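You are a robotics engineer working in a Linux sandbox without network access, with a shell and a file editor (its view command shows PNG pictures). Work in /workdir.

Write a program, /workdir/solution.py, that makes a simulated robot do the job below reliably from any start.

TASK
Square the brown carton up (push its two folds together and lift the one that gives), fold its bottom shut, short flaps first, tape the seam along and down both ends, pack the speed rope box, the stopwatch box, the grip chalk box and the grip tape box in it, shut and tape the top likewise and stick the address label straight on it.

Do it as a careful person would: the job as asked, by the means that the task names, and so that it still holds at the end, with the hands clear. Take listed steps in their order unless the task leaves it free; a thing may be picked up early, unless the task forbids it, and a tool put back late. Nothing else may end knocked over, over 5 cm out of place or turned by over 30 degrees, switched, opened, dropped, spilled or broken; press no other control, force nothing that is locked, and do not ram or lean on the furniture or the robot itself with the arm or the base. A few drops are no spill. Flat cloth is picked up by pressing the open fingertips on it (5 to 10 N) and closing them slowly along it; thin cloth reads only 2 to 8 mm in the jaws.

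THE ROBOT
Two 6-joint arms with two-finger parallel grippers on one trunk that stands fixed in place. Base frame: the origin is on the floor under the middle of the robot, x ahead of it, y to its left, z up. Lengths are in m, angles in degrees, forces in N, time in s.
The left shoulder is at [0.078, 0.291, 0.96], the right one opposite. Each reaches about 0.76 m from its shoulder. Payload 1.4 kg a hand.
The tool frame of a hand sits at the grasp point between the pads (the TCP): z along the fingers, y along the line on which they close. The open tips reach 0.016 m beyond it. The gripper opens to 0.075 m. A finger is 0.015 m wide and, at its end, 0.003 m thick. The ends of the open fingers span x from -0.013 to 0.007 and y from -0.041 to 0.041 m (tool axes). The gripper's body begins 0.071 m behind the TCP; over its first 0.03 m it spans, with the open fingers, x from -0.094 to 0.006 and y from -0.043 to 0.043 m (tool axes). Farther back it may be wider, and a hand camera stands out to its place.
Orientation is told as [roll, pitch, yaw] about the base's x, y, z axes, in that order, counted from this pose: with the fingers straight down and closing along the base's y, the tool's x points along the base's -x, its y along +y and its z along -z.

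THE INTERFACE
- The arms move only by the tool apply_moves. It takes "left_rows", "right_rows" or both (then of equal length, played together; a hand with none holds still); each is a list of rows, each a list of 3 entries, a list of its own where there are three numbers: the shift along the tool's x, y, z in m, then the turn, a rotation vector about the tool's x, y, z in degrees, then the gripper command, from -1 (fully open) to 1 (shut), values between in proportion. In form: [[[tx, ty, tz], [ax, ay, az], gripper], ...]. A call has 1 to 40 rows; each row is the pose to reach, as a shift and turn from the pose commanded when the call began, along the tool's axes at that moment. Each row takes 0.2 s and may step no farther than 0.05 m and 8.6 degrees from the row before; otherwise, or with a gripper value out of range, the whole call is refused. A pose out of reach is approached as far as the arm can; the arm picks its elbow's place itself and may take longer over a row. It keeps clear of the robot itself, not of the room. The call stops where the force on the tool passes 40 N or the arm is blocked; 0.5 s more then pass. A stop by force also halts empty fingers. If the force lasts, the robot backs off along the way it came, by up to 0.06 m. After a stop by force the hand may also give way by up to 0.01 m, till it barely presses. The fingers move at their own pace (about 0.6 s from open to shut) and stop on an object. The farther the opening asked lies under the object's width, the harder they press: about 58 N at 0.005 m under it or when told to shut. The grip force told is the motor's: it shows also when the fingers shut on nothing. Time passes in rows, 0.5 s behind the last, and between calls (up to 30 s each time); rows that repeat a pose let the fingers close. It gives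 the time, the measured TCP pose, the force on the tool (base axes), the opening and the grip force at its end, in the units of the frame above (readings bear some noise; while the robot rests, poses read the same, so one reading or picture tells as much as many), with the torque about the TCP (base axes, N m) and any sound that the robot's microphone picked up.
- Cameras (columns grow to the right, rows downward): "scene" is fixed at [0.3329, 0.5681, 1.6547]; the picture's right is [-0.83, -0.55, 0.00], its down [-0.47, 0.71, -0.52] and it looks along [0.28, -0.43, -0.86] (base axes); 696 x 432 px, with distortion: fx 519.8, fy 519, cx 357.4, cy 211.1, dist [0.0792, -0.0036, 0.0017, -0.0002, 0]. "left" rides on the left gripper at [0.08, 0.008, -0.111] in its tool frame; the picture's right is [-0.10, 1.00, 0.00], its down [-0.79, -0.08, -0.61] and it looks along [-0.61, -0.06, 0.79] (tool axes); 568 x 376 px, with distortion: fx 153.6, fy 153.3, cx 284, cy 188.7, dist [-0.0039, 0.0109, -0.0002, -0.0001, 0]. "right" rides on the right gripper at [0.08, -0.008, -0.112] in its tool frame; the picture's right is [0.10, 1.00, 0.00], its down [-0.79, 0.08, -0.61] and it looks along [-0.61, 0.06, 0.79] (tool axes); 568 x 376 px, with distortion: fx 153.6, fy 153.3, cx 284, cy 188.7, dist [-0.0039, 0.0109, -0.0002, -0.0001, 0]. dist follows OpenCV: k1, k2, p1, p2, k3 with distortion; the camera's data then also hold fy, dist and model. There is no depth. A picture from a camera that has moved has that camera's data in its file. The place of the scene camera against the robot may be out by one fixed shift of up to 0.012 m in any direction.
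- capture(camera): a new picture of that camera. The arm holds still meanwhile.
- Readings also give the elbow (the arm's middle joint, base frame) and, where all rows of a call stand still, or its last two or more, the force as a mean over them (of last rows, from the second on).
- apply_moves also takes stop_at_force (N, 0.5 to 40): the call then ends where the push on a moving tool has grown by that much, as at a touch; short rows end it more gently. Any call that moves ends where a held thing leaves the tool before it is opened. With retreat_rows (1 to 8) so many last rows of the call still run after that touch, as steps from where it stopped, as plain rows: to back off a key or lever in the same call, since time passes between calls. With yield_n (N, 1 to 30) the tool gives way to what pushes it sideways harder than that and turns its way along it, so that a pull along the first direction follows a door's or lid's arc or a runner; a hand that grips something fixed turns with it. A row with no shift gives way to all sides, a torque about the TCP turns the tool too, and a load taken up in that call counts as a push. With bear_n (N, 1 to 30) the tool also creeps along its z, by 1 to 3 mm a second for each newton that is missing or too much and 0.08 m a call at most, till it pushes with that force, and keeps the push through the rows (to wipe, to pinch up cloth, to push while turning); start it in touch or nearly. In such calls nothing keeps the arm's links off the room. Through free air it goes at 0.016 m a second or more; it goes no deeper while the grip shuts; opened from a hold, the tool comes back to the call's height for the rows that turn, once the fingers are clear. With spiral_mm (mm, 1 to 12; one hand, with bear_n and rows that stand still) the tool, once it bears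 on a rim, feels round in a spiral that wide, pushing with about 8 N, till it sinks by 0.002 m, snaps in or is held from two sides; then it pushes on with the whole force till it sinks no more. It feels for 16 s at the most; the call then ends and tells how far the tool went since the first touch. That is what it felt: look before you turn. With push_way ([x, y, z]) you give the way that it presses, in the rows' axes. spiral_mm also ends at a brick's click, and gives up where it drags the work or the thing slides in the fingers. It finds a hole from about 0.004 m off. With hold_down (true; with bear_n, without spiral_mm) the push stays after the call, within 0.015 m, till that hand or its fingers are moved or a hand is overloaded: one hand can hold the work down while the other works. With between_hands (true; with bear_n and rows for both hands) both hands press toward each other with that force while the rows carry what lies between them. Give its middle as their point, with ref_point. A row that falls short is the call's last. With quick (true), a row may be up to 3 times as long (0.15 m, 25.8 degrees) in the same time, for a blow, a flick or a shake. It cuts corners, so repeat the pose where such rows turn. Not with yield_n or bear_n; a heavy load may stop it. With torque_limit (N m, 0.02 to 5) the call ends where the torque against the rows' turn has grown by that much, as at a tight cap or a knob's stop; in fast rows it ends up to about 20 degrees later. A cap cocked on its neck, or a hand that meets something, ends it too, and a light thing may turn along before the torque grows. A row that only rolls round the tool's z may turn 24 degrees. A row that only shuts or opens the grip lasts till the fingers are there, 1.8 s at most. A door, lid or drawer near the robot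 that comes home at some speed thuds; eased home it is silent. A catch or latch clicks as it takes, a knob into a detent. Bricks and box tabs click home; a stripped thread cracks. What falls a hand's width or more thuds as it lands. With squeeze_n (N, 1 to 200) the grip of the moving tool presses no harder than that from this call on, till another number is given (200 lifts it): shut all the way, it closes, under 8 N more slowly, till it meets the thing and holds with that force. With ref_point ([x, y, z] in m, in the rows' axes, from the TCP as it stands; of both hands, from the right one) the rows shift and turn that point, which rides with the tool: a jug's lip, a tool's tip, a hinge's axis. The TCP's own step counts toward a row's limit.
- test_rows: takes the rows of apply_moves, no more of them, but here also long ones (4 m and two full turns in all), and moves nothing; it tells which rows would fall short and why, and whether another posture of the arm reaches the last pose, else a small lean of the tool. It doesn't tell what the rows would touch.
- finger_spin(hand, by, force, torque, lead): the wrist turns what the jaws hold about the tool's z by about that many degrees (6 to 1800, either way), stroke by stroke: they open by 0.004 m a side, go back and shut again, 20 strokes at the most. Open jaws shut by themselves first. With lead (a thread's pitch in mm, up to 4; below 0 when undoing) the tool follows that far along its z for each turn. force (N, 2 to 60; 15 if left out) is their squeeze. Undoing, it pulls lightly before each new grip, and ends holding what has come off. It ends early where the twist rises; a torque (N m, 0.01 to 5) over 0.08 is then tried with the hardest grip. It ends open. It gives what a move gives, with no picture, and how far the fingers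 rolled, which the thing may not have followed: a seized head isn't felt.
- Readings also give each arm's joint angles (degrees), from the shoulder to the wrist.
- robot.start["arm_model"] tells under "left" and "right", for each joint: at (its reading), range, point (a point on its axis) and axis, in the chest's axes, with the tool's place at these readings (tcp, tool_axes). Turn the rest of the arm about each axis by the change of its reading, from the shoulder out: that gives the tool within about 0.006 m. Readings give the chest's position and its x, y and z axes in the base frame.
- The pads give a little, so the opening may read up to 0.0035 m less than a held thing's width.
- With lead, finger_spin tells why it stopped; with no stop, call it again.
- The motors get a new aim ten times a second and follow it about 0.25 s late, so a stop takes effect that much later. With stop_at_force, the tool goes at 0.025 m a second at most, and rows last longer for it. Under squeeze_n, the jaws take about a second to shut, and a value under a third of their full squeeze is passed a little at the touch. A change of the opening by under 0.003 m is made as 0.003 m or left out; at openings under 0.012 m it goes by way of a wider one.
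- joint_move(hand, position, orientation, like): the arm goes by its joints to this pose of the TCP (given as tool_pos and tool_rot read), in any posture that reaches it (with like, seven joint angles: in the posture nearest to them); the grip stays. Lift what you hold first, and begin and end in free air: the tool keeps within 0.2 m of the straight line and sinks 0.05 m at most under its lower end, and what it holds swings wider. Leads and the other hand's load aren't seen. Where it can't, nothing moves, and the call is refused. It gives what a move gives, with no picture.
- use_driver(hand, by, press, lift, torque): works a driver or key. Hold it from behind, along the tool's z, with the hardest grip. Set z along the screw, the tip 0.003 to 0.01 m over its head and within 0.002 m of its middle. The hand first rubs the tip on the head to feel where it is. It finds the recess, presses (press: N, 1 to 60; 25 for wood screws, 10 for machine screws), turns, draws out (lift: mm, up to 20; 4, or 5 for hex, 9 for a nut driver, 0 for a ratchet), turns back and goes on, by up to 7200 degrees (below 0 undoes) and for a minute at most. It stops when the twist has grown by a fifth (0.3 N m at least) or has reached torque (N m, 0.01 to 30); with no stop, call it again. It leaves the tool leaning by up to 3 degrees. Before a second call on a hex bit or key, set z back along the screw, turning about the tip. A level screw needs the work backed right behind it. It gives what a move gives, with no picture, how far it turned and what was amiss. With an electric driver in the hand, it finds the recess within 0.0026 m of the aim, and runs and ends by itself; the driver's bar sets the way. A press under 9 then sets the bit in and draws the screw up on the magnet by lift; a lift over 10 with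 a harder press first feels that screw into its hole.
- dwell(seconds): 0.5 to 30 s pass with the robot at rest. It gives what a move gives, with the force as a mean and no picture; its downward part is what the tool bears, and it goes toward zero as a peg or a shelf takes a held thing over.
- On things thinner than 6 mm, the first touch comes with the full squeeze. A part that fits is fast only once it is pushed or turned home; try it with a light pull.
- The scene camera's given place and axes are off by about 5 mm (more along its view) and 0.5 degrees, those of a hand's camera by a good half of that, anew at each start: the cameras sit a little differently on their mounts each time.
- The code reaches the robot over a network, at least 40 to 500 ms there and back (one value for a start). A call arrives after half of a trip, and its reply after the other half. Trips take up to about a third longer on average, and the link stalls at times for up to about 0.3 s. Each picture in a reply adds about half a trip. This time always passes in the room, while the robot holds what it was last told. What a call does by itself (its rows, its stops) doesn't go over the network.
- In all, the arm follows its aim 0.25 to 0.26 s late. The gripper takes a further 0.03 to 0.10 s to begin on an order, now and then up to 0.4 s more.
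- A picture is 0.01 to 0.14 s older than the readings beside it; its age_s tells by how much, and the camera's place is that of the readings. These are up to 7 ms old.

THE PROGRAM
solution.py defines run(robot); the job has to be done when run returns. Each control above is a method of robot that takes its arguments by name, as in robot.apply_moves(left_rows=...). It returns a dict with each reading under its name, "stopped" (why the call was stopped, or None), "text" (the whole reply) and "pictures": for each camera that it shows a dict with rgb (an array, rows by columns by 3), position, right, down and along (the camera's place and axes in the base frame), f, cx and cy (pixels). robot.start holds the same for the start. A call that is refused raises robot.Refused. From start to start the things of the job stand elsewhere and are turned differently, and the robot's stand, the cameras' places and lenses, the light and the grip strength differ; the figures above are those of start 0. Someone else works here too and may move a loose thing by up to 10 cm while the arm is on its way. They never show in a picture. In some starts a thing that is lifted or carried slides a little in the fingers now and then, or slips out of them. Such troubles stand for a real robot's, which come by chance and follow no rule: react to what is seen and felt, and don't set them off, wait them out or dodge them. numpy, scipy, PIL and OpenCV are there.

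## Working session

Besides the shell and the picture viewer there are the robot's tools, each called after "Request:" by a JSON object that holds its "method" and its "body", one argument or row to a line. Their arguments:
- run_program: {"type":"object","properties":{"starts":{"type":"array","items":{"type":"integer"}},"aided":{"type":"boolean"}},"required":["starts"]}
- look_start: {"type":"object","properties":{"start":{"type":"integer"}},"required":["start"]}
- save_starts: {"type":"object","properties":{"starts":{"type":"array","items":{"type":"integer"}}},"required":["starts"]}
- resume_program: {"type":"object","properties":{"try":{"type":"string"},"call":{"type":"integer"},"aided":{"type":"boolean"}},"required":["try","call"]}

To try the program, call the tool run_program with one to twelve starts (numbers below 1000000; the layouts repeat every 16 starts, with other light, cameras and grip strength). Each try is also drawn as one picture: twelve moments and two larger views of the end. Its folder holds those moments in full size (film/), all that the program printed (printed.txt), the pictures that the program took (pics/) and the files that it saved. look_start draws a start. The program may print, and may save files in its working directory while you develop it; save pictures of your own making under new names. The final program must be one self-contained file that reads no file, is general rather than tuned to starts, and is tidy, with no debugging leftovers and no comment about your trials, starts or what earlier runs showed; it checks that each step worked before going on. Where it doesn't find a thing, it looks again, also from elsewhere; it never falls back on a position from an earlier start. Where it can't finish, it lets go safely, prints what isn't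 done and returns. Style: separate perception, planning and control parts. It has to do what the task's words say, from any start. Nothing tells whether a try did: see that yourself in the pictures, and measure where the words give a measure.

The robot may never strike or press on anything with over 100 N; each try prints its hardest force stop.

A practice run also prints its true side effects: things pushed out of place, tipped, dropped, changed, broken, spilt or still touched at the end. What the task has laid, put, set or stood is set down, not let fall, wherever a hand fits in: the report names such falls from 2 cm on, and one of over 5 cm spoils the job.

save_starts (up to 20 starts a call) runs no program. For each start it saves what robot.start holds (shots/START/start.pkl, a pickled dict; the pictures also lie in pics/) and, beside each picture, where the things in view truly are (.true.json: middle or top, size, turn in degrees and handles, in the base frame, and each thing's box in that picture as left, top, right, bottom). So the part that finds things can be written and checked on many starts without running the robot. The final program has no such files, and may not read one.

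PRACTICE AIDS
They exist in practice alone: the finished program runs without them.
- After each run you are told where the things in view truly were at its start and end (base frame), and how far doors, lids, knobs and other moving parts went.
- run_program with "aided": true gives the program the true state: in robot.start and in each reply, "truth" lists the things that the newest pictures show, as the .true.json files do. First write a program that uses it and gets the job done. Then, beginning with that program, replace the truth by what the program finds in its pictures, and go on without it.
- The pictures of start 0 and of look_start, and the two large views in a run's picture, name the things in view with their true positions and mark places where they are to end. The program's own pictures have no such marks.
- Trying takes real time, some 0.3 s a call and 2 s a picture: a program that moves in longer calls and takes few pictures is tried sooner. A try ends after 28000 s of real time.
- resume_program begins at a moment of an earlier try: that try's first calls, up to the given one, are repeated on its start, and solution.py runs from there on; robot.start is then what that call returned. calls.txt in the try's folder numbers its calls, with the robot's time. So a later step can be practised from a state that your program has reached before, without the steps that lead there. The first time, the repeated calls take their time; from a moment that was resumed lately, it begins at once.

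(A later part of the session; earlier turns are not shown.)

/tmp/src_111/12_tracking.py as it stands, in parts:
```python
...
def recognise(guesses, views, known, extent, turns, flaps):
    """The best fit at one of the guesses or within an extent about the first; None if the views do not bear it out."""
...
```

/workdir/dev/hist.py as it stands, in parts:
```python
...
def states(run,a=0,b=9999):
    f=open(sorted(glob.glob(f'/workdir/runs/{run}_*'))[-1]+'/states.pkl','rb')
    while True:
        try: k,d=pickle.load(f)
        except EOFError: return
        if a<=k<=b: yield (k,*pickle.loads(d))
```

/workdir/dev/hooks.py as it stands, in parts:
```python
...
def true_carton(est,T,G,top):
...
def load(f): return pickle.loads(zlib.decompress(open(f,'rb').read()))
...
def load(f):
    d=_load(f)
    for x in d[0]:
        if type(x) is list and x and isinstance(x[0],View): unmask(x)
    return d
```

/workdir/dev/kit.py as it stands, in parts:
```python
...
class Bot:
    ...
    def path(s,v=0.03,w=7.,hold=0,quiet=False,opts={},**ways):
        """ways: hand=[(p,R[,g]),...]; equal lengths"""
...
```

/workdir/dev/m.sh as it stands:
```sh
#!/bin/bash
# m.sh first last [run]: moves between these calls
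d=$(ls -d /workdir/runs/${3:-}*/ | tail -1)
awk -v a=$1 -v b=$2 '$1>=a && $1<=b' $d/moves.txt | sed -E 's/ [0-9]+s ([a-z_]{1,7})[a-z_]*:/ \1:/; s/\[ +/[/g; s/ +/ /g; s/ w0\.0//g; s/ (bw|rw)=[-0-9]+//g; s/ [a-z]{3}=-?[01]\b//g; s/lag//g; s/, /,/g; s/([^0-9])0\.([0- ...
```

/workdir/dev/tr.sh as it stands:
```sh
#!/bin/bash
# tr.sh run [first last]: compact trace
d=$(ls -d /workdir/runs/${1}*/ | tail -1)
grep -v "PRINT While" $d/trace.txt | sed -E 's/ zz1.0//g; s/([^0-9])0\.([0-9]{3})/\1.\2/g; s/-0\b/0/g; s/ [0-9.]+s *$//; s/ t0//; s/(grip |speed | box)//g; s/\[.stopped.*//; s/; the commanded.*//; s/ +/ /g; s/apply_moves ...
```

```bash
cd /workdir/dev; ./m.sh 497 516 111_start42 | cut -c1-110; ./m.sh 533 535 111_start42| cut -c1-110; ./tr.sh 111_start42 42 130 | cut -c1-120 | head -24; ls ../runs/111_start42 ; grep -il "broken" ../runs/111_start42/*.txt ../runs/111_start42/*.json 2>/dev/null
```

```text
497 ferry:173 l [2 -5 2] F[0 0 -2] w69.8 | [.404,-.295,.772] y179 t90 btf=-66 ftf=-70 lw=90
499 ferry:173 l [0 -1 2] F[0 0 0] w69.8 | [.404,-.295,.772] y179 t90 btf=-66 ftf=-70 lw=90
500 ferry:173 l [0 0 2] F[0 0 0] w69.8 | [.404,-.295,.772] y179 t90 btf=-66 ftf=-70 lw=90
501 ferry:173 l [0 -1 2] F[0 0 0] w41.3 | [.404,-.295,.772] y179 t90 btf=-66 ftf=-70 lw=90
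502 ferry:174 l [3 -1 1] F[0 0 -2] w41.3 | [.404,-.295,.772] y179 t90 btf=-66 ftf=-70 lw=90
503 ferry:174 l [2 2 2] F[0 1 1] w41.3 | [.404,-.295,.772] y179 t90 btf=-66 ftf=-70 lw=90
504 ferry:174 l [2 3 0] F[0 0 0] w41.3 | [.404,-.295,.772] y179 t90 btf=-66 ftf=-70 lw=90
505 ferry:174 l [2 2 0] F[0 0 1] w41.3 | [.404,-.295,.772] y179 t90 btf=-66 ftf=-70 lw=90
506 ferry:174 l [2 3 -1] F[0 0 1] w41.3 | [.404,-.295,.772] y179 t90 btf=-66 ftf=-70 lw=90
507 ferry:174 l [3 3 1] F[0 1 2] w68.3 | [.404,-.295,.772] y179 t90 btf=-66 ftf=-70 lw=90
508 ferry:174 l [2 -1 4] F[0 0 0] w68.3 | [.404,-.295,.772] y179 t90 btf=-66 ftf=-70
510 take_bo:783 l [4 0 2] F[1 0 0] w68.3 | [.404,-.295,.772] y179 t90 btf=-66 ftf=-70 lw=90
511 take_bo:783 r [3 -4 5] F[0 0 1] w74.9 | [.404,-.295,.772] y179 t90 btf=-66 lw=90
513 take_bo:783 r [3 -3 3] F[0 0 1] w74.9 | [.404,-.295,.772] y179 t90 btf=-66 lw=90
514 take_bo:783 r [4 -3 2] F[0 0 1] w74.9 | [.404,-.295,.772] y179 t90 btf=-66 lw=90
515 take_bo:783 r [4 -3 3] F[0 0 1] w41.0 | [.404,-.295,.772] y179 t90 btf=-66 lw=90
516 pack:864 r [4 -3 3] F[0 0 1] w41.0 | [.404,-.295,.772] y179 t90 btf=-66 lw=90
533 take_bo:783 r [4 -1 3] F[0 0 2] w75.0 | [.404,-.295,.772] y179 t90 btf=-66 lw=90
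534 take_bo:783 r [3 -3 3] F[0 0 1] w75.0 | [.404,-.295,.772] y179 t90 btf=-66 lw=90
535 take_bo:783 r [3 -2 3] F[0 0 2] w40.6 | [.404,-.295,.772] y179 t90 btf=-66 lw=90
 ~51 tape 1v (.663,.039,.739) y72 sup0.61 ERR 4,-4,1 y-1.4 TILT 2
 51 109s ferry tape (.505,.263,.739) y0
 ~54 tape 1v (.659,.041,.739) y74 sup0.62 ERR 3,-3,1 y0.8 TILT 2
 ~66 tape 1v (.510,.244,.739) y72 sup0.64 ERR 4,-2,2 y-1.4
 66 142s ferry tape (.510,.324,.739) y0
 ~69 tape 1v (.506,.242,.739) y72 sup0.67 ERR 0,-4,2 y0.7
 ~80 tape 1v (.510,.326,.739) y0 sup0.58 ERR 0,2,2 y0.1
 80 175s shift_box rope 5
 80 175s ferry rope (.377,.271,.740) y0
 ~82 rope 1v (.391,.161,.738) y-178 sup0.68 ERR -1,-2,0 y0.4
 ~93 rope 1v (.379,.274,.740) y180 sup0.73 ERR 0,2,2 y0.2
 93 200s drag_flat (.429,-.106,.729) y-81 zz0.0 sh3 up[0 0 0 0]
 ~97 carton 2v (.427,-.137,.728) y-92 zz0.0 sh3 up[1 -1 1 1] sup0.76 ERR -1,-1,-1 y0.2 sh-1 up[nan -1 1 1]
 ~105 carton 2v (.431,-.107,.729) y-79 zz0.0 sh3 up[2 0 -1 2] sup0.78 ERR -2,0,0 y0.3 sh-1 up[nan 0 -1 2]
 105 232s break_open
 105 232s take_by_the_folds
 ~109 carton 2v (.430,-.109,.728) y-79 zz0.0 sh3 up[1 0 -1 1] sup0.66 ERR -2,-2,0 y0.1 t1 sh-1 up[1 0 -1 1]
 ~126 carton 2v (.424,-.086,.758) y-79 zz0.0 sh26 up[1 0 -1 0] sup0.64 ERR -1,-1,1 y0.1 sh1 up[1 0 -1 0]
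 126 282s overbend_folds
 126 282s take_by_the_folds
 ~130 carton 2v (.423,-.086,.757) y-80 zz0.0 sh25 up[0 0 -2 1] sup0.60 ERR -3,-1,0 y0.1 sh0 up[0 0 -2 1]
calls.txt
film
film.png
lens.pkl
looks
moves.txt
pics
printed.txt
solution.py
states.pkl
trace.txt
```

```bash
cd /workdir/runs; grep -l crack */trace.txt; grep -h crack */trace.txt; for d in 111_start42; do grep -E "ferry:173|take_box:783|drag_box" $d/moves.txt | awk '{for(i=1;i<=NF;i++) if($i ~ /^w[0-9]/) printf "%s:%s:%s ", $1,$4,$i}'; done; echo; grep -n "KINDS" -A6 ../dev/src/05_models.py | head -30
```

```text
111_start42/trace.txt
   !! 501 apply_moves None ['heard: crack']
39:r:w71.0 41:r:w71.0 42:r:w71.0 43:r:w49.3 52:r:w70.6 55:r:w70.6 56:r:w70.6 57:r:w49.3 67:r:w71.4 68:l:w68.0 70:l:w68.0 71:l:w68.0 72:l:w41.8 81:l:w70.7 83:l:w70.7 84:l:w70.7 85:l:w46.6 401:l:w69.4 403:l:w69.4 404:l:w69.4 405:l:w46.6 414:l:w69.4 415:r:w75.0 417:r:w75.0 418:r:w75.0 419:r:w46.7 455:l:w74.4 458:l:w74.4 459:l:w74.4 460:l:w50.7 469:l:w73.8 470:r:w74.6 472:r:w74.6 473:r:w74.6 474:r:w74.6 475:r:w50.9 497:l:w69.8 499:l:w69.8 500:l:w69.8 501:l:w41.3 510:l:w68.3 511:r:w74.9 513:r:w74.9 514:r:w74.9 515:r:w41.0 530:l:w75.0 531:r:w75.0 533:r:w75.0 534:r:w75.0 535:r:w40.6 550:l:w75.0 551:r:w74.7 553:r:w74.7 554:r:w74.7 555:r:w40.6 570:l:w75.0 571:r:w74.6 573:r:w74.6 574:r:w74.6 575:r:w40.3 590:l:w75.0 591:r:w75.0 593:r:w75.0 594:r:w75.0 595:r:w40.2 610:l:w75.0 611:r:w75.0 613:r:w75.0 614:r:w75.0 615:r:w40.2 631:r:w75.0 633:r:w75.0 634:r:w75.0 635:r:w40.0 651:r:w75.0 653:r:w75.0 654:r:w75.0 655:r:w75.0 656:r:w40.2 
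133:    KINDS = {"speed rope box": ("orange", vec(0.15, 0.048, 0.036)), "grip chalk box": ("green", vec(0.07, 0.052, 0.036)),
134-             "grip tape box": ("purple", vec(0.09, 0.046, 0.034)), "stopwatch box": ("blue", vec(0.085, 0.056, 0.028))}
135-    CENTRE_OF_MASS, WEIGHT, PLAY = FREE, 1.1, (0.005, 0.001, 0.005, 1, 6, 1)
136-
137-    def __init__(self, name, pose):
138-        super().__init__(pose)
139-        self.name = name
140:        self.colour, self.size = self.KINDS[name]
141-
142-    def other_forms(self):
143-        return [self.but(size=self.size[[0, 2, 1]], pose=self.pose + (self.size[1] - self.size[2]) / 2 * Z, tipped=not self.tipped)]
144-
145-    def on_the_mat(self):
146-        return self.pose.p[2] - self.size[2] / 2 > MAT - 0.001
```

```bash
cd /workdir/dev; cat > t.py <<'E'
from hooks import *
from collections import defaultdict
for d in sorted(glob.glob('/workdir/runs/111*'))+sorted(glob.glob('/workdir/runs/106*'))+sorted(glob.glob('/workdir/runs/105*')):
    f=open(d+'/states.pkl','rb'); out=defaultdict(list)
    while True:
        try: k,nm,b=pickle.load(f)
        except EOFError: break
        if nm=='put_in':
            w=pickle.loads(b)[0]; c=w.cargo['right']; out[c.name.split()[-2][:5]].append(f"{c.width*1e3:.1f}/{w.hands.reading['right_gripper_force']:.0f}N")
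    print(os.path.basename(d),dict(out))
E
python t.py; python - <<'E'
import json,glob
t=json.load(open(glob.glob('/workdir/shots/0/*scene*.true.json')[0] if glob.glob('/workdir/shots/0/*scene*.true.json') else glob.glob('/workdir/shots/*/*.true.json')[0]))
for x in (t if isinstance(t,list) else t['things']):
    if 'box' in x['name']: print(x)
E
```

```text
111_start35 {'rope': ['47.1/20N'], 'chalk': ['50.8/22N'], 'tape': ['44.5/20N'], 'stopw': ['54.3/22N']}
111_start37 {'rope': ['46.1/22N'], 'chalk': ['50.8/21N'], 'tape': ['44.6/22N'], 'stopw': ['54.4/23N']}
111_start38 {'rope': ['46.8/22N'], 'chalk': ['51.1/22N'], 'tape': ['44.5/23N'], 'stopw': ['54.2/21N']}
111_start40 {'rope': ['46.9/21N'], 'chalk': ['51.1/21N'], 'tape': ['44.5/21N'], 'stopw': ['54.3/22N']}
111_start41 {'rope': ['46.7/22N'], 'chalk': ['51.1/20N'], 'tape': ['44.6/20N'], 'stopw': ['54.5/21N']}
111_start42 {'rope': ['46.7/25N'], 'chalk': ['50.9/25N']}
111_start44 {'rope': ['47.0/20N'], 'chalk': ['51.2/21N'], 'tape': ['44.5/21N'], 'stopw': ['54.6/22N']}
111_start45 {'rope': ['46.9/21N'], 'chalk': ['50.8/21N'], 'tape': ['44.5/22N'], 'stopw': ['54.4/20N']}
111_start46 {'rope': ['46.8/22N'], 'chalk': ['50.8/21N'], 'tape': ['44.3/23N'], 'stopw': ['52.6/22N']}
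106_start20 {'rope': ['46.7/22N'], 'chalk': ['50.9/22N'], 'tape': ['43.5/23N'], 'stopw': ['54.3/24N']}
106_start24 {'rope': ['47.0/21N', '47.3/21N'], 'chalk': ['51.3/21N'], 'tape': ['44.9/22N'], 'stopw': ['54.5/21N']}
106_start25 {'rope': ['47.0/22N'], 'chalk': ['51.2/21N'], 'tape': ['44.5/23N'], 'stopw': ['54.3/23N']}
106_start27 {'rope': ['46.9/21N'], 'chalk': ['51.0/21N'], 'tape': ['44.5/21N'], 'stopw': ['54.3/20N']}
106_start28 {'rope': ['47.1/21N'], 'chalk': ['51.1/20N'], 'tape': ['45.0/22N'], 'stopw': ['54.7/22N']}
106_start29 {'rope': ['46.8/22N'], 'chalk': ['50.9/21N'], 'tape': ['44.5/21N'], 'stopw': ['54.3/20N']}
106_start30 {'rope': ['46.8/25N'], 'chalk': ['50.8/22N', '50.8/21N', '50.8/22N', '50.8/21N', '50.8/22N', '50.8/21N', '50.8/21N']}
106_start31 {'rope': ['46.9/22N'], 'chalk': ['50.8/22N'], 'tape': ['44.4/22N'], 'stopw': ['54.6/21N']}
105_start16 {'rope': ['47.1/21N'], 'chalk': ['51.0/21N'], 'tape': ['44.5/21N'], 'stopw': ['54.3/21N']}
105_start17 {'rope': ['47.0/24N'], 'chalk': ['50.8/25N'], 'tape': ['44.2/24N'], 'stopw': ['53.3/23N']}
105_start18 {'rope': ['46.5/20N'], 'chalk': ['50.8/22N'], 'tape': ['44.6/21N'], 'stopw': ['54.5/21N']}
105_start19 {'rope': ['46.8/21N'], 'chalk': ['50.7/21N'], 'tape': ['44.5/21N'], 'stopw': ['54.3/21N']}
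105_start21 {'rope': ['47.2/22N'], 'chalk': ['51.0/23N'], 'tape': ['44.8/22N'], 'stopw': ['54.5/23N']}
105_start22 {}
105_start23 {'rope': ['47.0/22N'], 'chalk': ['50.9/24N'], 'tape': ['44.6/23N'], 'stopw': ['54.7/23N']}
105_start26 {'rope': ['47.0/25N'], 'chalk': ['50.8/26N'], 'tape': ['44.3/25N', '44.3/25N'], 'stopw': ['54.4/24N']}
  File "<stdin>", line 2, in <module>
IndexError: list index out of range
```

```bash
cd /workdir; ls shots | head -3; ls shots/0 shots/0/pics 2>/dev/null | head -20; grep -n "squeeze\|\.pick(\|\.grip(" dev/src/*.py | cut -c1-170
```

```text
0
1
10
shots/0:
pics
start.pkl

shots/0/pics:
000_left.json
000_left.png
000_left.true.json
000_right.json
000_right.png
000_right.true.json
000_scene.json
000_scene.png
000_scene.true.json
dev/src/30_control.py:249:    def grip(self, hand, squeeze):
dev/src/30_control.py:251:        self.move(hand, Way(jaws=SHUT), rest=6, options={"squeeze_n": squeeze})
dev/src/35_worker.py:272:    def pick(self, hand, name, grasp, width, squeeze, back=Z):
dev/src/35_worker.py:277:        opening = self.hands.grip(hand, squeeze)
dev/src/35_worker.py:308:    def pinch(self, hand, pose, back, jaws=0.05, squeeze=30):
dev/src/35_worker.py:313:        self.close_on_flap(hand, squeeze)
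dev/src/35_worker.py:315:    def close_on_flap(self, hand, squeeze, widest=0.01):
dev/src/35_worker.py:317:        if not 0.001 < self.hands.grip(hand, squeeze) < widest:
dev/src/40_skills.py:82:        worker.pinch(hand, pose_on(carton), 0.06 * Z, squeeze=50 if weight > Carton.WEIGHT else 30)
dev/src/40_skills.py:173:    worker.pick(hand, name, grasp, box.size[1], 25)
dev/src/40_skills.py:583:        worker.pick("right", "tape gun", Way(grasp, GUN_JAWS), GUN_HANDLE, 200, -(worker.things["tape gun"].pose @ grasp).R[:, 2])
dev/src/40_skills.py:783:        worker.pick("right", name, Way(Packing.grasp(box), WIDE), box.size[1], 25)
dev/src/40_skills.py:889:    worker.cargo["right"] = Cargo("address label", label, label_grasp(0), hands.grip("right", 15))
```

```bash
cd /workdir/dev; for d in ../runs/111_*; do s=${d#*start}; echo "== $s: $(grep -E 'bring_flaps_together:(621|625|626)|press_flaps_together:636' $d/moves.txt | sed -E 's/ [0-9]+s [a-z_]+:/:/; s/ F\[[^]]*\]//g; s/ w[0-9.]+//g; s/\|.*//; s/\[ +/[/g; s/ +/ /g; s/lag//g' | tr '\n' ' ')"; ./tr.sh 111_start$s | grep -A3 "_flaps_together" | grep "~.*carton" | grep -o "sup.*" | sed -E 's/ERR.*up/up/' | tr '\n' ' '; echo; done; cat src/12_tracking.py | sed -n 1,62p
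```

```text
== 35: 303:636 l [2 -3 0]  682:621 r [29 22 33]  685:625 l [8 -5 8]  686:626 l [8 -6 8] r [12 16 12]  743:621 r [12 11 10]  746:625 l [11 -7 6]  747:626 l [10 -7 5] r [4 9 8]  816:621 r [27 23 44]  819:625 l [8 -6 5]  820:626 l [7 -7 6] r [-1 -1 -4]  
sup0.64 up[0 1 0 0] sup0.35 up[7 61 -13 83] sup0.36 up[7 61 -5 83] sup0.41 up[4 50 -9 90] 
== 37: 260:636 l [0 0 -3]  674:621 r [0 3 0]  677:625 l [3 3 -2]  678:626 l [3 2 -1] r [-1 1 -2]  
sup0.72 up[0 1 0 0] sup0.64 up[-1 1 0 0] 
== 38: 245:636 l [2 -2 -2]  599:621 r [1 3 0]  602:625 l [4 0 -1]  603:626 l [4 -1 -2] r [-2 0 -2]  
sup0.67 up[1 0 0 0] sup0.66 up[0 0 0 0] 
== 40: 325:636 l [2 -1 0]  740:621 r [0 3 0]  743:625 l [6 3 0]  744:626 l [8 5 1] r [-2 -1 -3]  
sup0.70 up[0 2 0 1] sup0.66 up[0 2 0 1] 
== 41: 304:636 l [2 0 0]  667:621 r [1 4 -1]  670:625 l [4 2 0]  671:626 l [6 3 0] r [-3 0 -4]  
sup0.63 up[nan 0 0 0] sup0.65 up[0 1 0 1] 
== 42: 296:636 l [3 0 1]  
sup0.62 up[0 1 0 1] 
== 44: 265:636 l [0 -2 -1]  313:636 l [3 0 -1]  377:636 l [6 -1 0]  773:621 r [0 1 1]  776:625 l [4 2 0]  777:626 l [3 1 0] r [1 -1 -1]  
sup0.68 up[0 0 0 0] sup0.61 up[0 0 0 0] sup0.55 up[0 0 0 0] sup0.69 up[-1 1 0 0] 
== 45: 307:636 l [1 -2 -2]  359:636 l [5 -1 -1]  735:621 r [-1 3 0]  738:625 l [5 5 -1]  739:626 l [6 4 -1] r [-2 -1 -4]  
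sup0.65 up[0 0 0 0] sup0.55 up[0 0 0 0] sup0.70 up[0 0 0 0] 
== 46: 258:636 l [1 0 -2]  691:621 r [0 5 -1]  694:625 l [6 3 -1]  695:626 l [5 2 -2] r [-3 0 -5]  
sup0.61 up[0 -1 0 -1] sup0.65 up[0 0 0 0] 


# =====================================================================================
# Perception: following the things through the job
# =====================================================================================


def with_colours(thing, views, others):
    """The thing with its score taken against chance and raised by how well its colours fill it (`filled`)."""
    area, filled = colour_fill(thing.blocks(), views, others)
    bonus = (filled - 0.45 * area) / (0.012 if isinstance(thing, Carton) else 0.0048)
    return thing.but(score=thing.score - thing.chance + bonus, filled=filled / (area + 0.002))


def as_it_stands(thing, views, others):
    """The thing with a score for how well the views bear it out, just where it is."""
    edges = [Edges(view, thing.blocks(), others, 0.004) for view in views]
    offsets, weights = np.vstack([e.offsets for e in edges]), np.vstack([e.weights for e in edges])
    matched = match_edges(np.zeros(len(offsets)), offsets, weights, np.hypot(1.5, 2 * roughness(edges)))[0]
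    return with_colours(thing.but(score=edge_score(matched), chance=chance_score(edges)), views, others)


def refit(thing, views, others, rounds=2):
    """The thing where the views show it, close to where it is taken to be."""
    return with_colours(fit(thing.varied, thing.freedoms(), views, others, 0.016, rounds), views, others)


def doubted(thing, doubt):
    return thing.but(score=thing.score - doubt)


def seek_flaps(carton, views, others, flaps):
    """The carton with these upper flaps, each within its range, at the angles that suit the views best."""
    before = carton.upper
    for _ in range(2):
        for wall, (low, high) in flaps.items():
            angles = [before[wall], *np.linspace(low, high, 2 + int((high - low) / 8))]
            carton = max((doubted(as_it_stands(carton.folded({wall: angle}), views, others), min(abs(angle - before[wall]) / 8, 6))
                          for angle in angles), key=by_score)
        if abs(np.subtract(carton.upper, before)).max() < 20:
            break
    return carton


def recognise(guesses, views, known, extent, turns, flaps):
    """The best fit at one of the guesses or within an extent about the first; None if the views do not bear it out."""
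    first, others = guesses[0], hulls(known)
    masked = [view.behind(others) for view in views]

    def tried(things, doubt):
        return [doubted(refit(thing, views, others, 1), doubt) for thing in things]

    fits = tried(guesses, 0) + tried(first.other_shapes(), 1)
    for k, form in enumerate([first] + first.other_forms()):
        for place in search(form, masked, (extent, extent), np.arange(-turns, turns + 1, 6), places=2, each=2):
            fits += tried(place, 1 + 2 * k)
    fits += tried(max(fits, key=by_score).other_shapes(), 1)
    finalists = sorted(fits, key=by_score)[-3:]
    best = max((doubted(refit(found, views, others), 4 * (found.tipped != first.tipped)) for found in finalists), key=by_score)
    if flaps:
        best = refit(seek_flaps(best, views, others, flaps), views, others)
    return best if best.support > best.SUPPORT * (1.4 if len(views) == 1 else 0.9) and best.filled > 0.3 else None
```

```bash
cd /workdir/dev; export OMP_NUM_THREADS=1 OPENBLAS_NUM_THREADS=1; cat > t.py <<'E'
from hooks import *
import re
for d in sorted(glob.glob('/workdir/runs/111*'))+sorted(glob.glob('/workdir/runs/106*'))+sorted(glob.glob('/workdir/runs/105*')):
    L=open(d+'/trace.txt').read().split('\n'); out=[]
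    for i,l in enumerate(L):
        if 'hold_flaps_shut' in l and 'FAILED' not in l:
            for m in L[i+1:i+5]:
                g=re.match(r'\s*~(\d+) carton',m)
                if g and 'NOT' not in m:
                    a,T,G,top=load(f'{d}/looks/{int(g[1]):04}_id.pkl'); name,guesses,views,known,extent,turns,flaps=a
                    f=recognise(guesses,views,known,extent,turns,{1:(0,90),3:(0,90)}); t=true_carton(guesses[0],T,G,top)
                    out.append(f"{g[1]}: "+('none' if f is None else f"{f.upper[1]:.0f} {f.upper[3]:.0f} s{f.support:.2f}")+(f" T{t.upper[1]:.0f},{t.upper[3]:.0f}" if t is not None and min(t.upper[1::2])<85 else ''))
                    break
    print(d[-11:],' | '.join(out),flush=True)
E
python t.py
```

```text
111_start35 308: 91 90 s0.63 | 692: 30 9 s0.49 T30,7 | 758: 30 8 s0.49 T29,7 | 831: 73 72 s0.45 T41,1
111_start37 266: 91 90 s0.71 | 684: 91 89 s0.67
111_start38 250: 90 90 s0.68 | 609: 90 90 s0.66
111_start40 330: 92 91 s0.72 | 750: 91 91 s0.66
111_start41 309: 90 90 s0.64 | 677: 91 91 s0.66
111_start42 301: 91 91 s0.63
111_start44 270: 90 90 s0.68 | 318: 90 90 s0.62 | 382: 90 90 s0.54 | 783: 91 90 s0.69
111_start45 312: 90 90 s0.65 | 364: 90 90 s0.55 | 745: 91 90 s0.70
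111_start46 263: 89 90 s0.62 | 701: 90 89 s0.65
106_start20 275: 90 90 s0.68 | 641: 91 90 s0.63
106_start24 298: 91 91 s0.68 | 702: 92 91 s0.66 | 746: 93 91 s0.50 | 790: 93 93 s0.58
106_start25 287: 91 90 s0.56
106_start27 290: 90 90 s0.65 | 671: 91 90 s0.68
106_start28 351: 90 90 s0.63 | 408: 90 89 s0.52 | 1097: 6 17 s0.41 T7,4
106_start29 304: 90 91 s0.59
106_start30 275: 89 90 s0.58
106_start31 263: 91 90 s0.62 | 711: 91 90 s0.64 | 754: 90 90 s0.59
105_start16 270: 91 90 s0.63 | 672: 92 90 s0.64
105_start17 283: 90 90 s0.62 | 700: 91 90 s0.66
105_start18 303: 91 91 s0.63 | 704: 91 90 s0.66
105_start19 257: 90 90 s0.62 | 630: 91 91 s0.61
105_start21 383: 90 90 s0.67 | 766: 90 89 s0.61
105_start22 
105_start23 256: 91 90 s0.67 | 651: 90 90 s0.64
105_start26 248: 91 91 s0.66
```

```bash
cd /workdir/dev; ./tr.sh 111_start44 270 424 | grep -v "tape gun 1v" | cut -c1-140; ./tr.sh 111_start45 312 406 | grep -v "tape gun 1v"| cut -c1-140
```

```text
 ~270 carton 3v (.479,-.101,.846) y-28 sh89 up[90 90 90 90] sup0.68 ERR 3,-1,0 y0.1 sh0 up[0 0 0 0]
 270 656s take_gun
 277 677s run_gun_along
 ~281 cargo tape gun moved [3. 0. 1.] [ 0. -1. 0.] sup0.31 ERR(tool) [6. 2. 2.] tilt 95 mine 91
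 !! 283 ['heard: rip']
 !! 284 ['heard: rip']
 !! 285 ['heard: rip, rip, rip']
 !! 288 ['heard: rip, snap']
 !! 289 ['heard: rip']
 !! 293 ['heard: snap']
 296 746s put_gun (.449,-.457,.749) y47
 ~309 carton 2v (.483,-.101,.846) y-24 sh89 up[90 90 90 91] sup0.62 ERR 1,1,0 y0.3 sh0 up[0 0 0 1]
 ~309 judge_tape False
 309 781s lay_gun_ready
 310 787s hold_flaps_shut
 310 787s press_flaps_together
 ~318 carton 3v (.485,-.101,.846) y-24 sh89 up[90 90 90 90] sup0.61 ERR 2,0,0 y0.2 sh0 up[0 0 0 0]
 318 804s take_gun
 328 829s run_gun_along
 ~332 cargo tape gun moved [ 1. 0. -1.] [0. 0. 0.] sup0.37 ERR(tool) [3. 1. 4.] tilt 91 mine 90
 !! 334 ['heard: rip']
 !! 335 ['heard: rip']
 !! 336 ['heard: rip, rip, rip']
 !! 339 ['heard: rip, rip, rip, rip']
 !! 340 ['heard: rip']
 !! 342 ['heard: rip']
 !! 343 ['heard: snap']
 346 896s put_gun (.452,-.458,.749) y46
 !! 348 apply_moves stopped in row 40 (right hand): the held thing left the tool
 350 FAILED in put_gun: stopped in row 40 (right hand): the held thing left the tool
 350 909s recover
 ~358 carton 2v (.495,-.100,.846) y-16 sh89 up[90 76 90 91] sup0.59 ERR 1,1,0 y0.1 sh0 up[nan -14 0 1]
 ~362 tape gun 2v (.460,-.462,.749) y54 sup0.54 ERR 1,0,-2 y0.5
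 362 938s slide_by_the_sides (.487,-.110,.846) y-31 sh89 up[90 76 90 91]
 ~373 carton 2v (.486,-.109,.846) y-30 sh89 up[90 80 90 92] sup0.50 ERR -1,0,0 y0.5 sh0 up[nan -11 0 2]
 373 966s lay_gun_ready
 373 966s shift_gun (.460,-.460,.749) y46 lay the tape gun ready
 374 972s hold_flaps_shut
 374 972s press_flaps_together
 ~382 carton 3v (.490,-.109,.846) y-30 sh89 up[90 90 90 91] sup0.55 ERR 3,0,0 y0.2 sh0 up[0 0 0 0]
 382 991s take_gun
 392 1016s run_gun_along
 ~396 cargo tape gun moved [ 1. 0. -1.] [0. 1. 0.] sup0.35 ERR(tool) [2. 2. 6.] tilt 92 mine 90
 !! 398 ['heard: rip']
 !! 399 ['heard: rip']
 !! 400 ['heard: rip, rip, rip']
 !! 403 ['heard: rip, rip, rip']
 !! 404 ['heard: rip']
 !! 406 ['heard: rip']
 !! 408 ['heard: snap']
 411 1085s put_gun (.461,-.464,.749) y53
 ~424 carton 2v (.494,-.107,.846) y-26 sh90 up[90 90 90 92] sup0.54 ERR 1,1,0 y0.4 sh1 up[0 0 0 2]
 ~424 judge_tape True
424 1121s turn_over
 424 1121s slide_by_the_sides (.450,-.055,.846) y0 sh90 up[90 90 90 90]
 ~312 carton 3v (.474,-.068,.846) y-27 sh89 up[90 90 90 91] sup0.65 ERR 1,0,0 y0.3 sh0 up[0 0 0 0]
 312 710s take_gun
 322 734s run_gun_along
 ~326 cargo tape gun moved [3. 0. 0.] [ 0. 0. 0.] sup0.31 ERR(tool) [3. 2. 4.] tilt 91 mine 91
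 !! 328 ['heard: rip']
 !! 329 ['heard: rip']
 !! 330 ['heard: rip, rip']
 !! 332 ['heard: rip']
 !! 333 ['heard: rip, rip, rip']
 !! 334 ['heard: rip']
 !! 338 ['heard: snap']
 341 802s put_gun (.452,-.404,.749) y59
 ~355 carton 2v (.475,-.068,.846) y-27 sh89 up[90 91 90 90] sup0.58 ERR 2,0,0 y0.1 sh0 up[0 0 0 -1]
 ~355 judge_tape True
 355 838s lay_gun_ready
 356 844s hold_flaps_shut
 356 844s press_flaps_together
 ~364 carton 3v (.475,-.068,.846) y-27 sh89 up[90 90 90 90] sup0.55 ERR 2,0,0 y0.1 sh0 up[0 0 0 0]
 364 860s take_gun
 373 884s run_gun_along
 ~377 cargo tape gun moved [ 2. 0. -1.] [0. 0. 0.] sup0.37 ERR(tool) [3. 2. 4.] tilt 91 mine 91
 !! 379 ['heard: rip']
 !! 380 ['heard: rip']
 !! 381 ['heard: rip, rip, rip']
 !! 382 ['heard: rip']
 !! 384 ['heard: rip, rip, rip']
 !! 385 ['heard: rip']
 !! 386 ['heard: rip']
 !! 389 ['heard: snap']
 392 952s put_gun (.453,-.403,.749) y59
 ~406 carton 2v (.475,-.067,.846) y-26 sh89 up[90 90 90 90] sup0.57 ERR 1,0,0 y0.3 sh0 up[0 0 0 0]
 ~406 judge_tape True
406 987s turn_over
 406 987s slide_by_the_sides (.450,-.070,.846) y0 sh89 up[90 90 90 90]
```

```bash
cd /workdir/dev; ./m.sh 282 294 111_start44 | sed -E 's/ [a-z]{2,3}=-?[0-9]+//g; s/ t90//; s/,.846//' ; ./m.sh 339 349 111_start44 | sed -E 's/ [a-z]{2,3}=-?[0-9]+//g; s/ t90//; s/,.846//'; grep -h "snap" ../runs/10[56]*/trace.txt ../runs/111*/trace.txt | sed -E 's/.*None//' | sort | uniq -c
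```

```text
282 play:654 l [-1 -2 -2] F[3 -2 -16] w48.3 r [3 0 3] F[1 0 1] w21.8 | gun[1 0 0] r4 t93 [.443,-.158] y-25
283 play:654 l [0 -3 0] F[5 -3 -16] w48.3 r [-2 1 0] F[-10 1 -3] w21.8 | gun[4 0 3] r4 t95 [.443,-.158] y-25
284 play:654 l [3 -1 0] F[4 -2 -17] w48.5 r [-6 -2 -7] F[-1 -1 -1] w21.8 | gun[2 0 2] r5 t95 [.443,-.158] y-25
285 play:654 l [0 -1 -1] F[4 -2 -17] w48.5 r [1 -3 1] F[-3 -1 -4] w21.8 | gun[3 0 3] r4 t94 [.443,-.158] y-25
286 run_gun:663 l [-1 0 4] F[-1 1 0] | gun[4 0 2] r4 t94 [.443,-.158] y-25
287 run_gun:665 l [0 0 -1] F[0 0 -12] | gun[3 0 2] r4 t94 [.443,-.158] y-25
288 play:654 l [0 0 -1] F[0 0 -12] r [-2 -2 -4] F[-2 -2 0] w21.8 | gun[1 0 0] r4 t94 [.443,-.158] y-25
289 play:654 l [2 3 -1] F[-1 2 -12] r [-1 2 4] F[3 -2 1] w21.8 | gun[1 0 0] r4 t91 [.452,-.16] y-22
290 play:654 l [2 3 -1] F[-1 2 -12] r [-2 0 -4] F[2 -3 0] w21.8 | gun[0 0 0] r5 t93 [.452,-.16] y-22
291 play:654 l [1 3 -1] F[-1 2 -12] r [-2 3 5] F[1 -2 2] w21.8 | gun[1 0 0] r4 t91 [.452,-.16] y-22
292 play:654 l [1 3 -1] F[-1 2 -12] r [-3 4 5] F[1 -3 2] w21.8 | gun[0 0 0] r5 t92 [.452,-.16] y-22
293 play:654 l [1 3 -1] F[-1 2 -12] r [-1 3 5] F[4 0 1] w21.8 | gun[0 0 0] r5 t92 [.452,-.16] y-22
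294 play:654 l [-2 2 -2] F[0 0 -13] r [1 1 7] F[0 0 1] w21.8 | gun[-1 0 0] r4 t92 [.452,-.16] y-22
339 play:654 l [1 0 -1] F[0 0 -12] r [-2 -2 -7] F[-2 -2 -1] w21.8 | gun[-1 0 1] r0 t92 [.453,-.16] y-22
340 play:654 l [2 2 -1] F[-1 1 -12] r [-4 4 1] F[2 -1 1] w21.8 | gun[-2 0 1] r1 [.473,-.161,.847] y-14 t90
341 play:654 l [2 2 -1] F[-1 1 -12] r [-4 2 -4] F[1 -2 0] w21.8 | gun[-2 0 1] r0 t91 [.473,-.161,.847] y-14
342 play:654 l [2 2 -1] F[-1 1 -12] r [-4 5 5] F[1 -2 2] w21.8 | gun[-2 0 1] r0 t89 [.473,-.161,.847] y-14
343 play:654 l [2 2 0] F[-1 1 -12] r [-4 6 4] F[3 0 1] w21.8 | gun[-2 0 1] r0 t89 [.474,-.161,.847] y-14
344 play:654 l [-1 1 -1] F[0 0 -13] r [1 2 5] F[0 0 1] w21.8 | gun[-3 0 1] r1 [.474,-.161,.847] y-14 t90
345 run_gun:671 l [1 0 4] F[0 0 0] | gun[-2 0 0] r1 [.474,-.163] y-14 t90
346 act:689 l [3 -1 3] F[0 0 1] | gun[-3 0 1] r1 [.474,-.163] y-14 t90
347 put_gun:587 r [0 1 3] F[0 0 1] w21.8 | gun[-3 0 0] r1 [.474,-.163] y-14 t90
348 put_gun:587 r [-11 -7 -15] F[0 -1 -7] | gun[-11 0 -43] r5 t0 [.474,-.163] y-14
      1  ['heard: rip, snap']
     46  ['heard: snap']
```

```bash
cd /workdir/dev; sed -n 1,132p src/05_models.py; cat ed.py
```

```text
# =====================================================================================
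# Models: the shapes of the things, and of the robot among them
# =====================================================================================

TABLE, MAT = 0.72, 0.722
MAT_SIZE = vec(0.30, 0.42, 0.002)
CORNERS = np.array([(x, y, z) for x in (-1, 1) for y in (-1, 1) for z in (-1, 1)], float)
EDGES = np.array([(a, b) for b in range(8) for a in range(b) if abs(CORNERS[a] - CORNERS[b]).sum() == 2])


class Block:
    """A cuboid of one material."""

    def __init__(self, pose, size, material=None):
        self.pose, self.half, self.material = pose, np.asarray(size, float) / 2, material

    def corners(self):
        return self.pose.at(CORNERS * self.half)

    def lines(self):
        return self.corners()[EDGES]

    def inner_points(self, step):
        counts = np.maximum(1, np.round(2 * self.half / step)).astype(int)
        grid = np.meshgrid(*[(2 * np.arange(n) + 1) / n - 1 for n in counts])
        return self.pose.at(np.stack(grid, -1).reshape(-1, 3) * self.half)


class Disc(Block):
    """A cylinder about its z axis."""

    RIM = np.array([(1.005 * cosd(a), 1.005 * sind(a), 1) for a in range(0, 361, 15)])

    def lines(self):
        rim = self.pose.at(self.RIM * self.half)
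        return np.stack([rim[:-1], rim[1:]], 1)

    def inner_points(self, step):
        points = super().inner_points(step)
        return points[np.linalg.norm(self.pose.local(points)[:, :2], axis=1) < self.half[0]]


class Blocks:
    """Many blocks, arranged for measuring distances and casting rays."""

    def __init__(self, blocks):
        self.R = np.array([b.pose.R for b in blocks]).reshape(-1, 3, 3)
        self.p = np.array([b.pose.p for b in blocks]).reshape(-1, 1, 3)
        self.half = np.array([b.half for b in blocks]).reshape(-1, 1, 3)
        self.round = np.array([isinstance(b, Disc) for b in blocks], bool)

    def distances(self, points):
        """From each block (rows) to each point (columns); negative inside."""
        local = (points - self.p) @ self.R
        local[self.round, :, 0] = np.linalg.norm(local[self.round, :, :2], axis=-1)
        local[self.round, :, 1] = 0
        beyond = abs(local) - self.half
        return np.linalg.norm(np.maximum(beyond, 0), axis=-1) + np.minimum(beyond.max(-1), 0)

    def hits(self, origin, rays):
        """How far along each unit ray (columns) each block (rows) begins."""
        o, d = (origin - self.p) @ self.R, rays @ self.R + 1e-12
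        near, far = (-np.sign(d) * self.half - o) / d, (np.sign(d) * self.half - o) / d
        for k in np.flatnonzero(self.round):
            a, b = (d[k, :, :2] ** 2).sum(1), d[k, :, :2] @ o[k, 0, :2]
            square = b * b - a * ((o[k, 0, :2] ** 2).sum() - self.half[k, 0, 0] ** 2)
            root = np.sign(square) * np.sqrt(abs(square))
            near[k, :, :2], far[k, :, :2] = ((-b - root) / a)[:, None], ((-b + root) / a)[:, None]
        near, far = near.max(-1), far.min(-1)
        return np.where((near < far) & (near > 0), near, np.inf)


class Thing:
    """Something with a pose; its blocks follow from that. What is carried has some PLAY along and about the tool's axes."""

    SUPPORT = 0.3  # the share of its edges that pictures must show for it to count as found
    tipped = False

    def __init__(self, pose):
        self.pose = pose

    def but(self, **changes):
        other = copy.copy(self)
        other.__dict__.update(changes)
        return other

    def varied(self, x, y, yaw):
        return self.but(pose=Pose(self.pose.p + (x, y, 0), rz(yaw) @ self.pose.R))

    def put(self, x, y, yaw):
        return self.varied(x - self.pose.p[0], y - self.pose.p[1], yaw - self.pose.yaw)

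    def other_forms(self):
        """How else it may be found lying."""
        return []

    def other_shapes(self):
        """How it may have been deformed where it stands."""
        return []

    def freedoms(self):
        """By about how much each argument of `varied` may be off."""
        return 0.008, 0.008, 5

    def hull(self):
        """Blocks that cover all of it."""
        return self.blocks()

    def marks(self):
        """Blocks whose colours it shows from every side."""
        return self.blocks()

    def corners(self):
        return np.vstack([block.corners() for block in self.blocks()])

    def footing(self):
        """The points that have to stand over the table."""
        return self.pose.p[None]


class Mat(Thing):
    SUPPORT = 0.2

    def blocks(self):
        return [Block(self.pose, MAT_SIZE, "mat")]


class Box(Thing):
    """One of the goods. Its size is given as it lies: length, width, height."""

"""helpers for editing the sources"""
import re
def sub(f,old,new,n=1):
    p=[x for x in __import__('glob').glob('/workdir/dev/src/*.py') if f in x][0]; s=open(p).read()
    assert s.count(old)>=1 and (n!=1 or s.count(old)==1),(f,old,s.count(old)); open(p,'w').write(s.replace(old,new))
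def put(f,head,new):
    """replaces the def/class that begins with head"""
    p=[x for x in __import__('glob').glob('/workdir/dev/src/*.py') if f in x][0]; s=open(p).read()
    ms=list(re.finditer(r'^( *)'+re.escape(head),s,re.M)); assert len(ms)==1,(head,len(ms)); m=ms[0]; ind=len(m.group(1))
    e=re.compile(r'\n+ {0,%d}[^ \n]'%ind).search(s,m.end()); end=e.start() if e else len(s.rstrip('\n'))
    start=m.start()
    if not new.strip(): start=len(s[:start].rstrip('\n'))
    open(p,'w').write(s[:start]+new.strip('\n')+s[end:])
```

```bash
cd /workdir/dev; sed -n 132,245p src/05_models.py
```

```text
    KINDS = {"speed rope box": ("orange", vec(0.15, 0.048, 0.036)), "grip chalk box": ("green", vec(0.07, 0.052, 0.036)),
             "grip tape box": ("purple", vec(0.09, 0.046, 0.034)), "stopwatch box": ("blue", vec(0.085, 0.056, 0.028))}
    CENTRE_OF_MASS, WEIGHT, PLAY = FREE, 1.1, (0.005, 0.001, 0.005, 1, 6, 1)

    def __init__(self, name, pose):
        super().__init__(pose)
        self.name = name
        self.colour, self.size = self.KINDS[name]

    def other_forms(self):
        return [self.but(size=self.size[[0, 2, 1]], pose=self.pose + (self.size[1] - self.size[2]) / 2 * Z, tipped=not self.tipped)]

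    def on_the_mat(self):
        return self.pose.p[2] - self.size[2] / 2 > MAT - 0.001

    def blocks(self):
        return [Block(self.pose, self.size, self.colour)]


class Gun(Thing):
    """The tape gun: x from the handle toward the roller, z along the axis of its roll."""

    HEIGHT, SUPPORT = TABLE + 0.029, 0.2
    ROLLER, CENTRE_OF_MASS, WEIGHT = vec(0.141, -0.05, 0), vec(0.02, 0, -0.005), 4.5
    PLAY = 0.004, 0.001, 0.002, 0.7, 5, 0.7
    PARTS = [(Block, (-0.0855, -0.0177, -0.0005), (0.127, 0.02, 0.028), "red"),
             (Disc, (0.038, 0.0085, 0.001), (0.108, 0.108, 0.048), "tape"),
             (Disc, (0.038, 0.0085, 0.002), (0.074, 0.074, 0.048), "red"),
             (Block, (0.141, -0.05, 0.001), (0.026, 0.026, 0.048), "tape")]

    def blocks(self):
        return [kind(self.pose @ Pose(place), size, material) for kind, place, size, material in self.PARTS]

    def hull(self):
        return self.blocks() + [Block(self.pose @ Pose((0.1, -0.02, -0.003), rz(-35)), (0.09, 0.05, 0.052))]


class Label(Thing):
    """The address label: x along its long side."""

    SIZE, PLAY = vec(0.085, 0.06, 0.0004), (0.003, 0.003, 0.003, 4, 4, 2)

    def blocks(self):
        return [Block(self.pose, self.SIZE, "white")]


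class Feeder(Thing):
    """The label feeder with its label: x points away from the side on which the label stands out."""

    SIZE, SUPPORT = vec(0.107, 0.117, 0.073), 0.15

    def label(self):
        return Label(self.pose @ Pose((-0.045, 0, self.SIZE[2] / 2 + 0.001)))

    def blocks(self):
        return [Block(self.pose, self.SIZE, "dark")] + self.label().blocks()

    def marks(self):
        return [Block(self.pose @ Pose((-0.05, 0, -0.012)), (0.004, 0.115, 0.048), "dark")] + self.label().blocks()


class Placard(Thing):
    """The leaning sheet with the instructions, seen from the middle of its foot. It is known by its brown drawings."""

    DRAWINGS = [(0.153, 0.22), (0.05, 0.228), (-0.052, 0.23), (-0.152, 0.23), (0.153, 0.138), (0.053, 0.14), (-0.05, 0.13),
                (0.11, 0.052), (-0.1, 0.046)]

    def blocks(self):
        return [Block(self.pose @ Pose(FREE, ry(30)) @ Pose((0, y, z)), (0.002, 0.05, 0.05), "drawing") for y, z in self.DRAWINGS]

    def hull(self):
        return [Block(self.pose @ Pose(FREE, ry(30)) @ Pose((0.01, 0, 0.152)), (0.03, 0.43, 0.31))]


class Carton(Thing):
    """The carton, seen from the middle of its walls: x along the long walls, z toward the end that is worked on.

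    Walls and flaps count 0 (+x, short), 1 (+y, long), 2 (-x, short), 3 (-y, long). `shear` is the angle between the
    walls (90: square); a flap's angle is 0 in line with its wall and 90 when shut."""

    LENGTH, WIDTH, FLAP, BOARD = 0.202, 0.152, 0.075, 0.0037
    HINGE = (0.044, 0.048, 0.044, 0.048)
    FLOOR, WEIGHT = -0.043, 0.9
    taped = False

    def __init__(self, pose, shear=90.0, upper=(0, 0, 0, 0), lower=(0, 0, 0, 0)):
        super().__init__(pose)
        self.shear, self.upper, self.lower = shear, tuple(upper), tuple(lower)

    @classmethod
    def lying(cls, x, y, yaw, shear):
        """The carton on its long wall, with the flaps of the bottom toward its frame's -y."""
        return cls(Pose((x, y, MAT + 0.002 + cls.WIDTH / 2 * sind(shear)), rz(yaw) @ rx(90)), shear)

    def hinge(self, wall):
        """The frame of an upper flap's hinge: x along it, y inward, z up the wall."""
        across = vec(cosd(self.shear), sind(self.shear), 0)
        middle = [X * self.LENGTH, across * self.WIDTH, -X * self.LENGTH, -across * self.WIDTH][wall] / 2
        return self.pose @ Pose(middle + Z * self.HINGE[wall], rz([self.shear, 180, 180 + self.shear, 0][wall]))

    def sheared(self, shear, wall):
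        """With another shear, and this wall where it is."""
        other = self.but(shear=shear)
        return other.but(pose=self.pose + (self.hinge(wall).p - other.hinge(wall).p))

    def folded(self, angles):
        """With the upper flaps that are named by their walls at these angles."""
        return self.but(upper=tuple(angles.get(wall, angle) for wall, angle in enumerate(self.upper)))

    @property
    def heading(self):
        """The yaw of its long walls, unless it lies on one of them."""
        return atand(-self.pose.R[0, 1], self.pose.R[1, 1])
```

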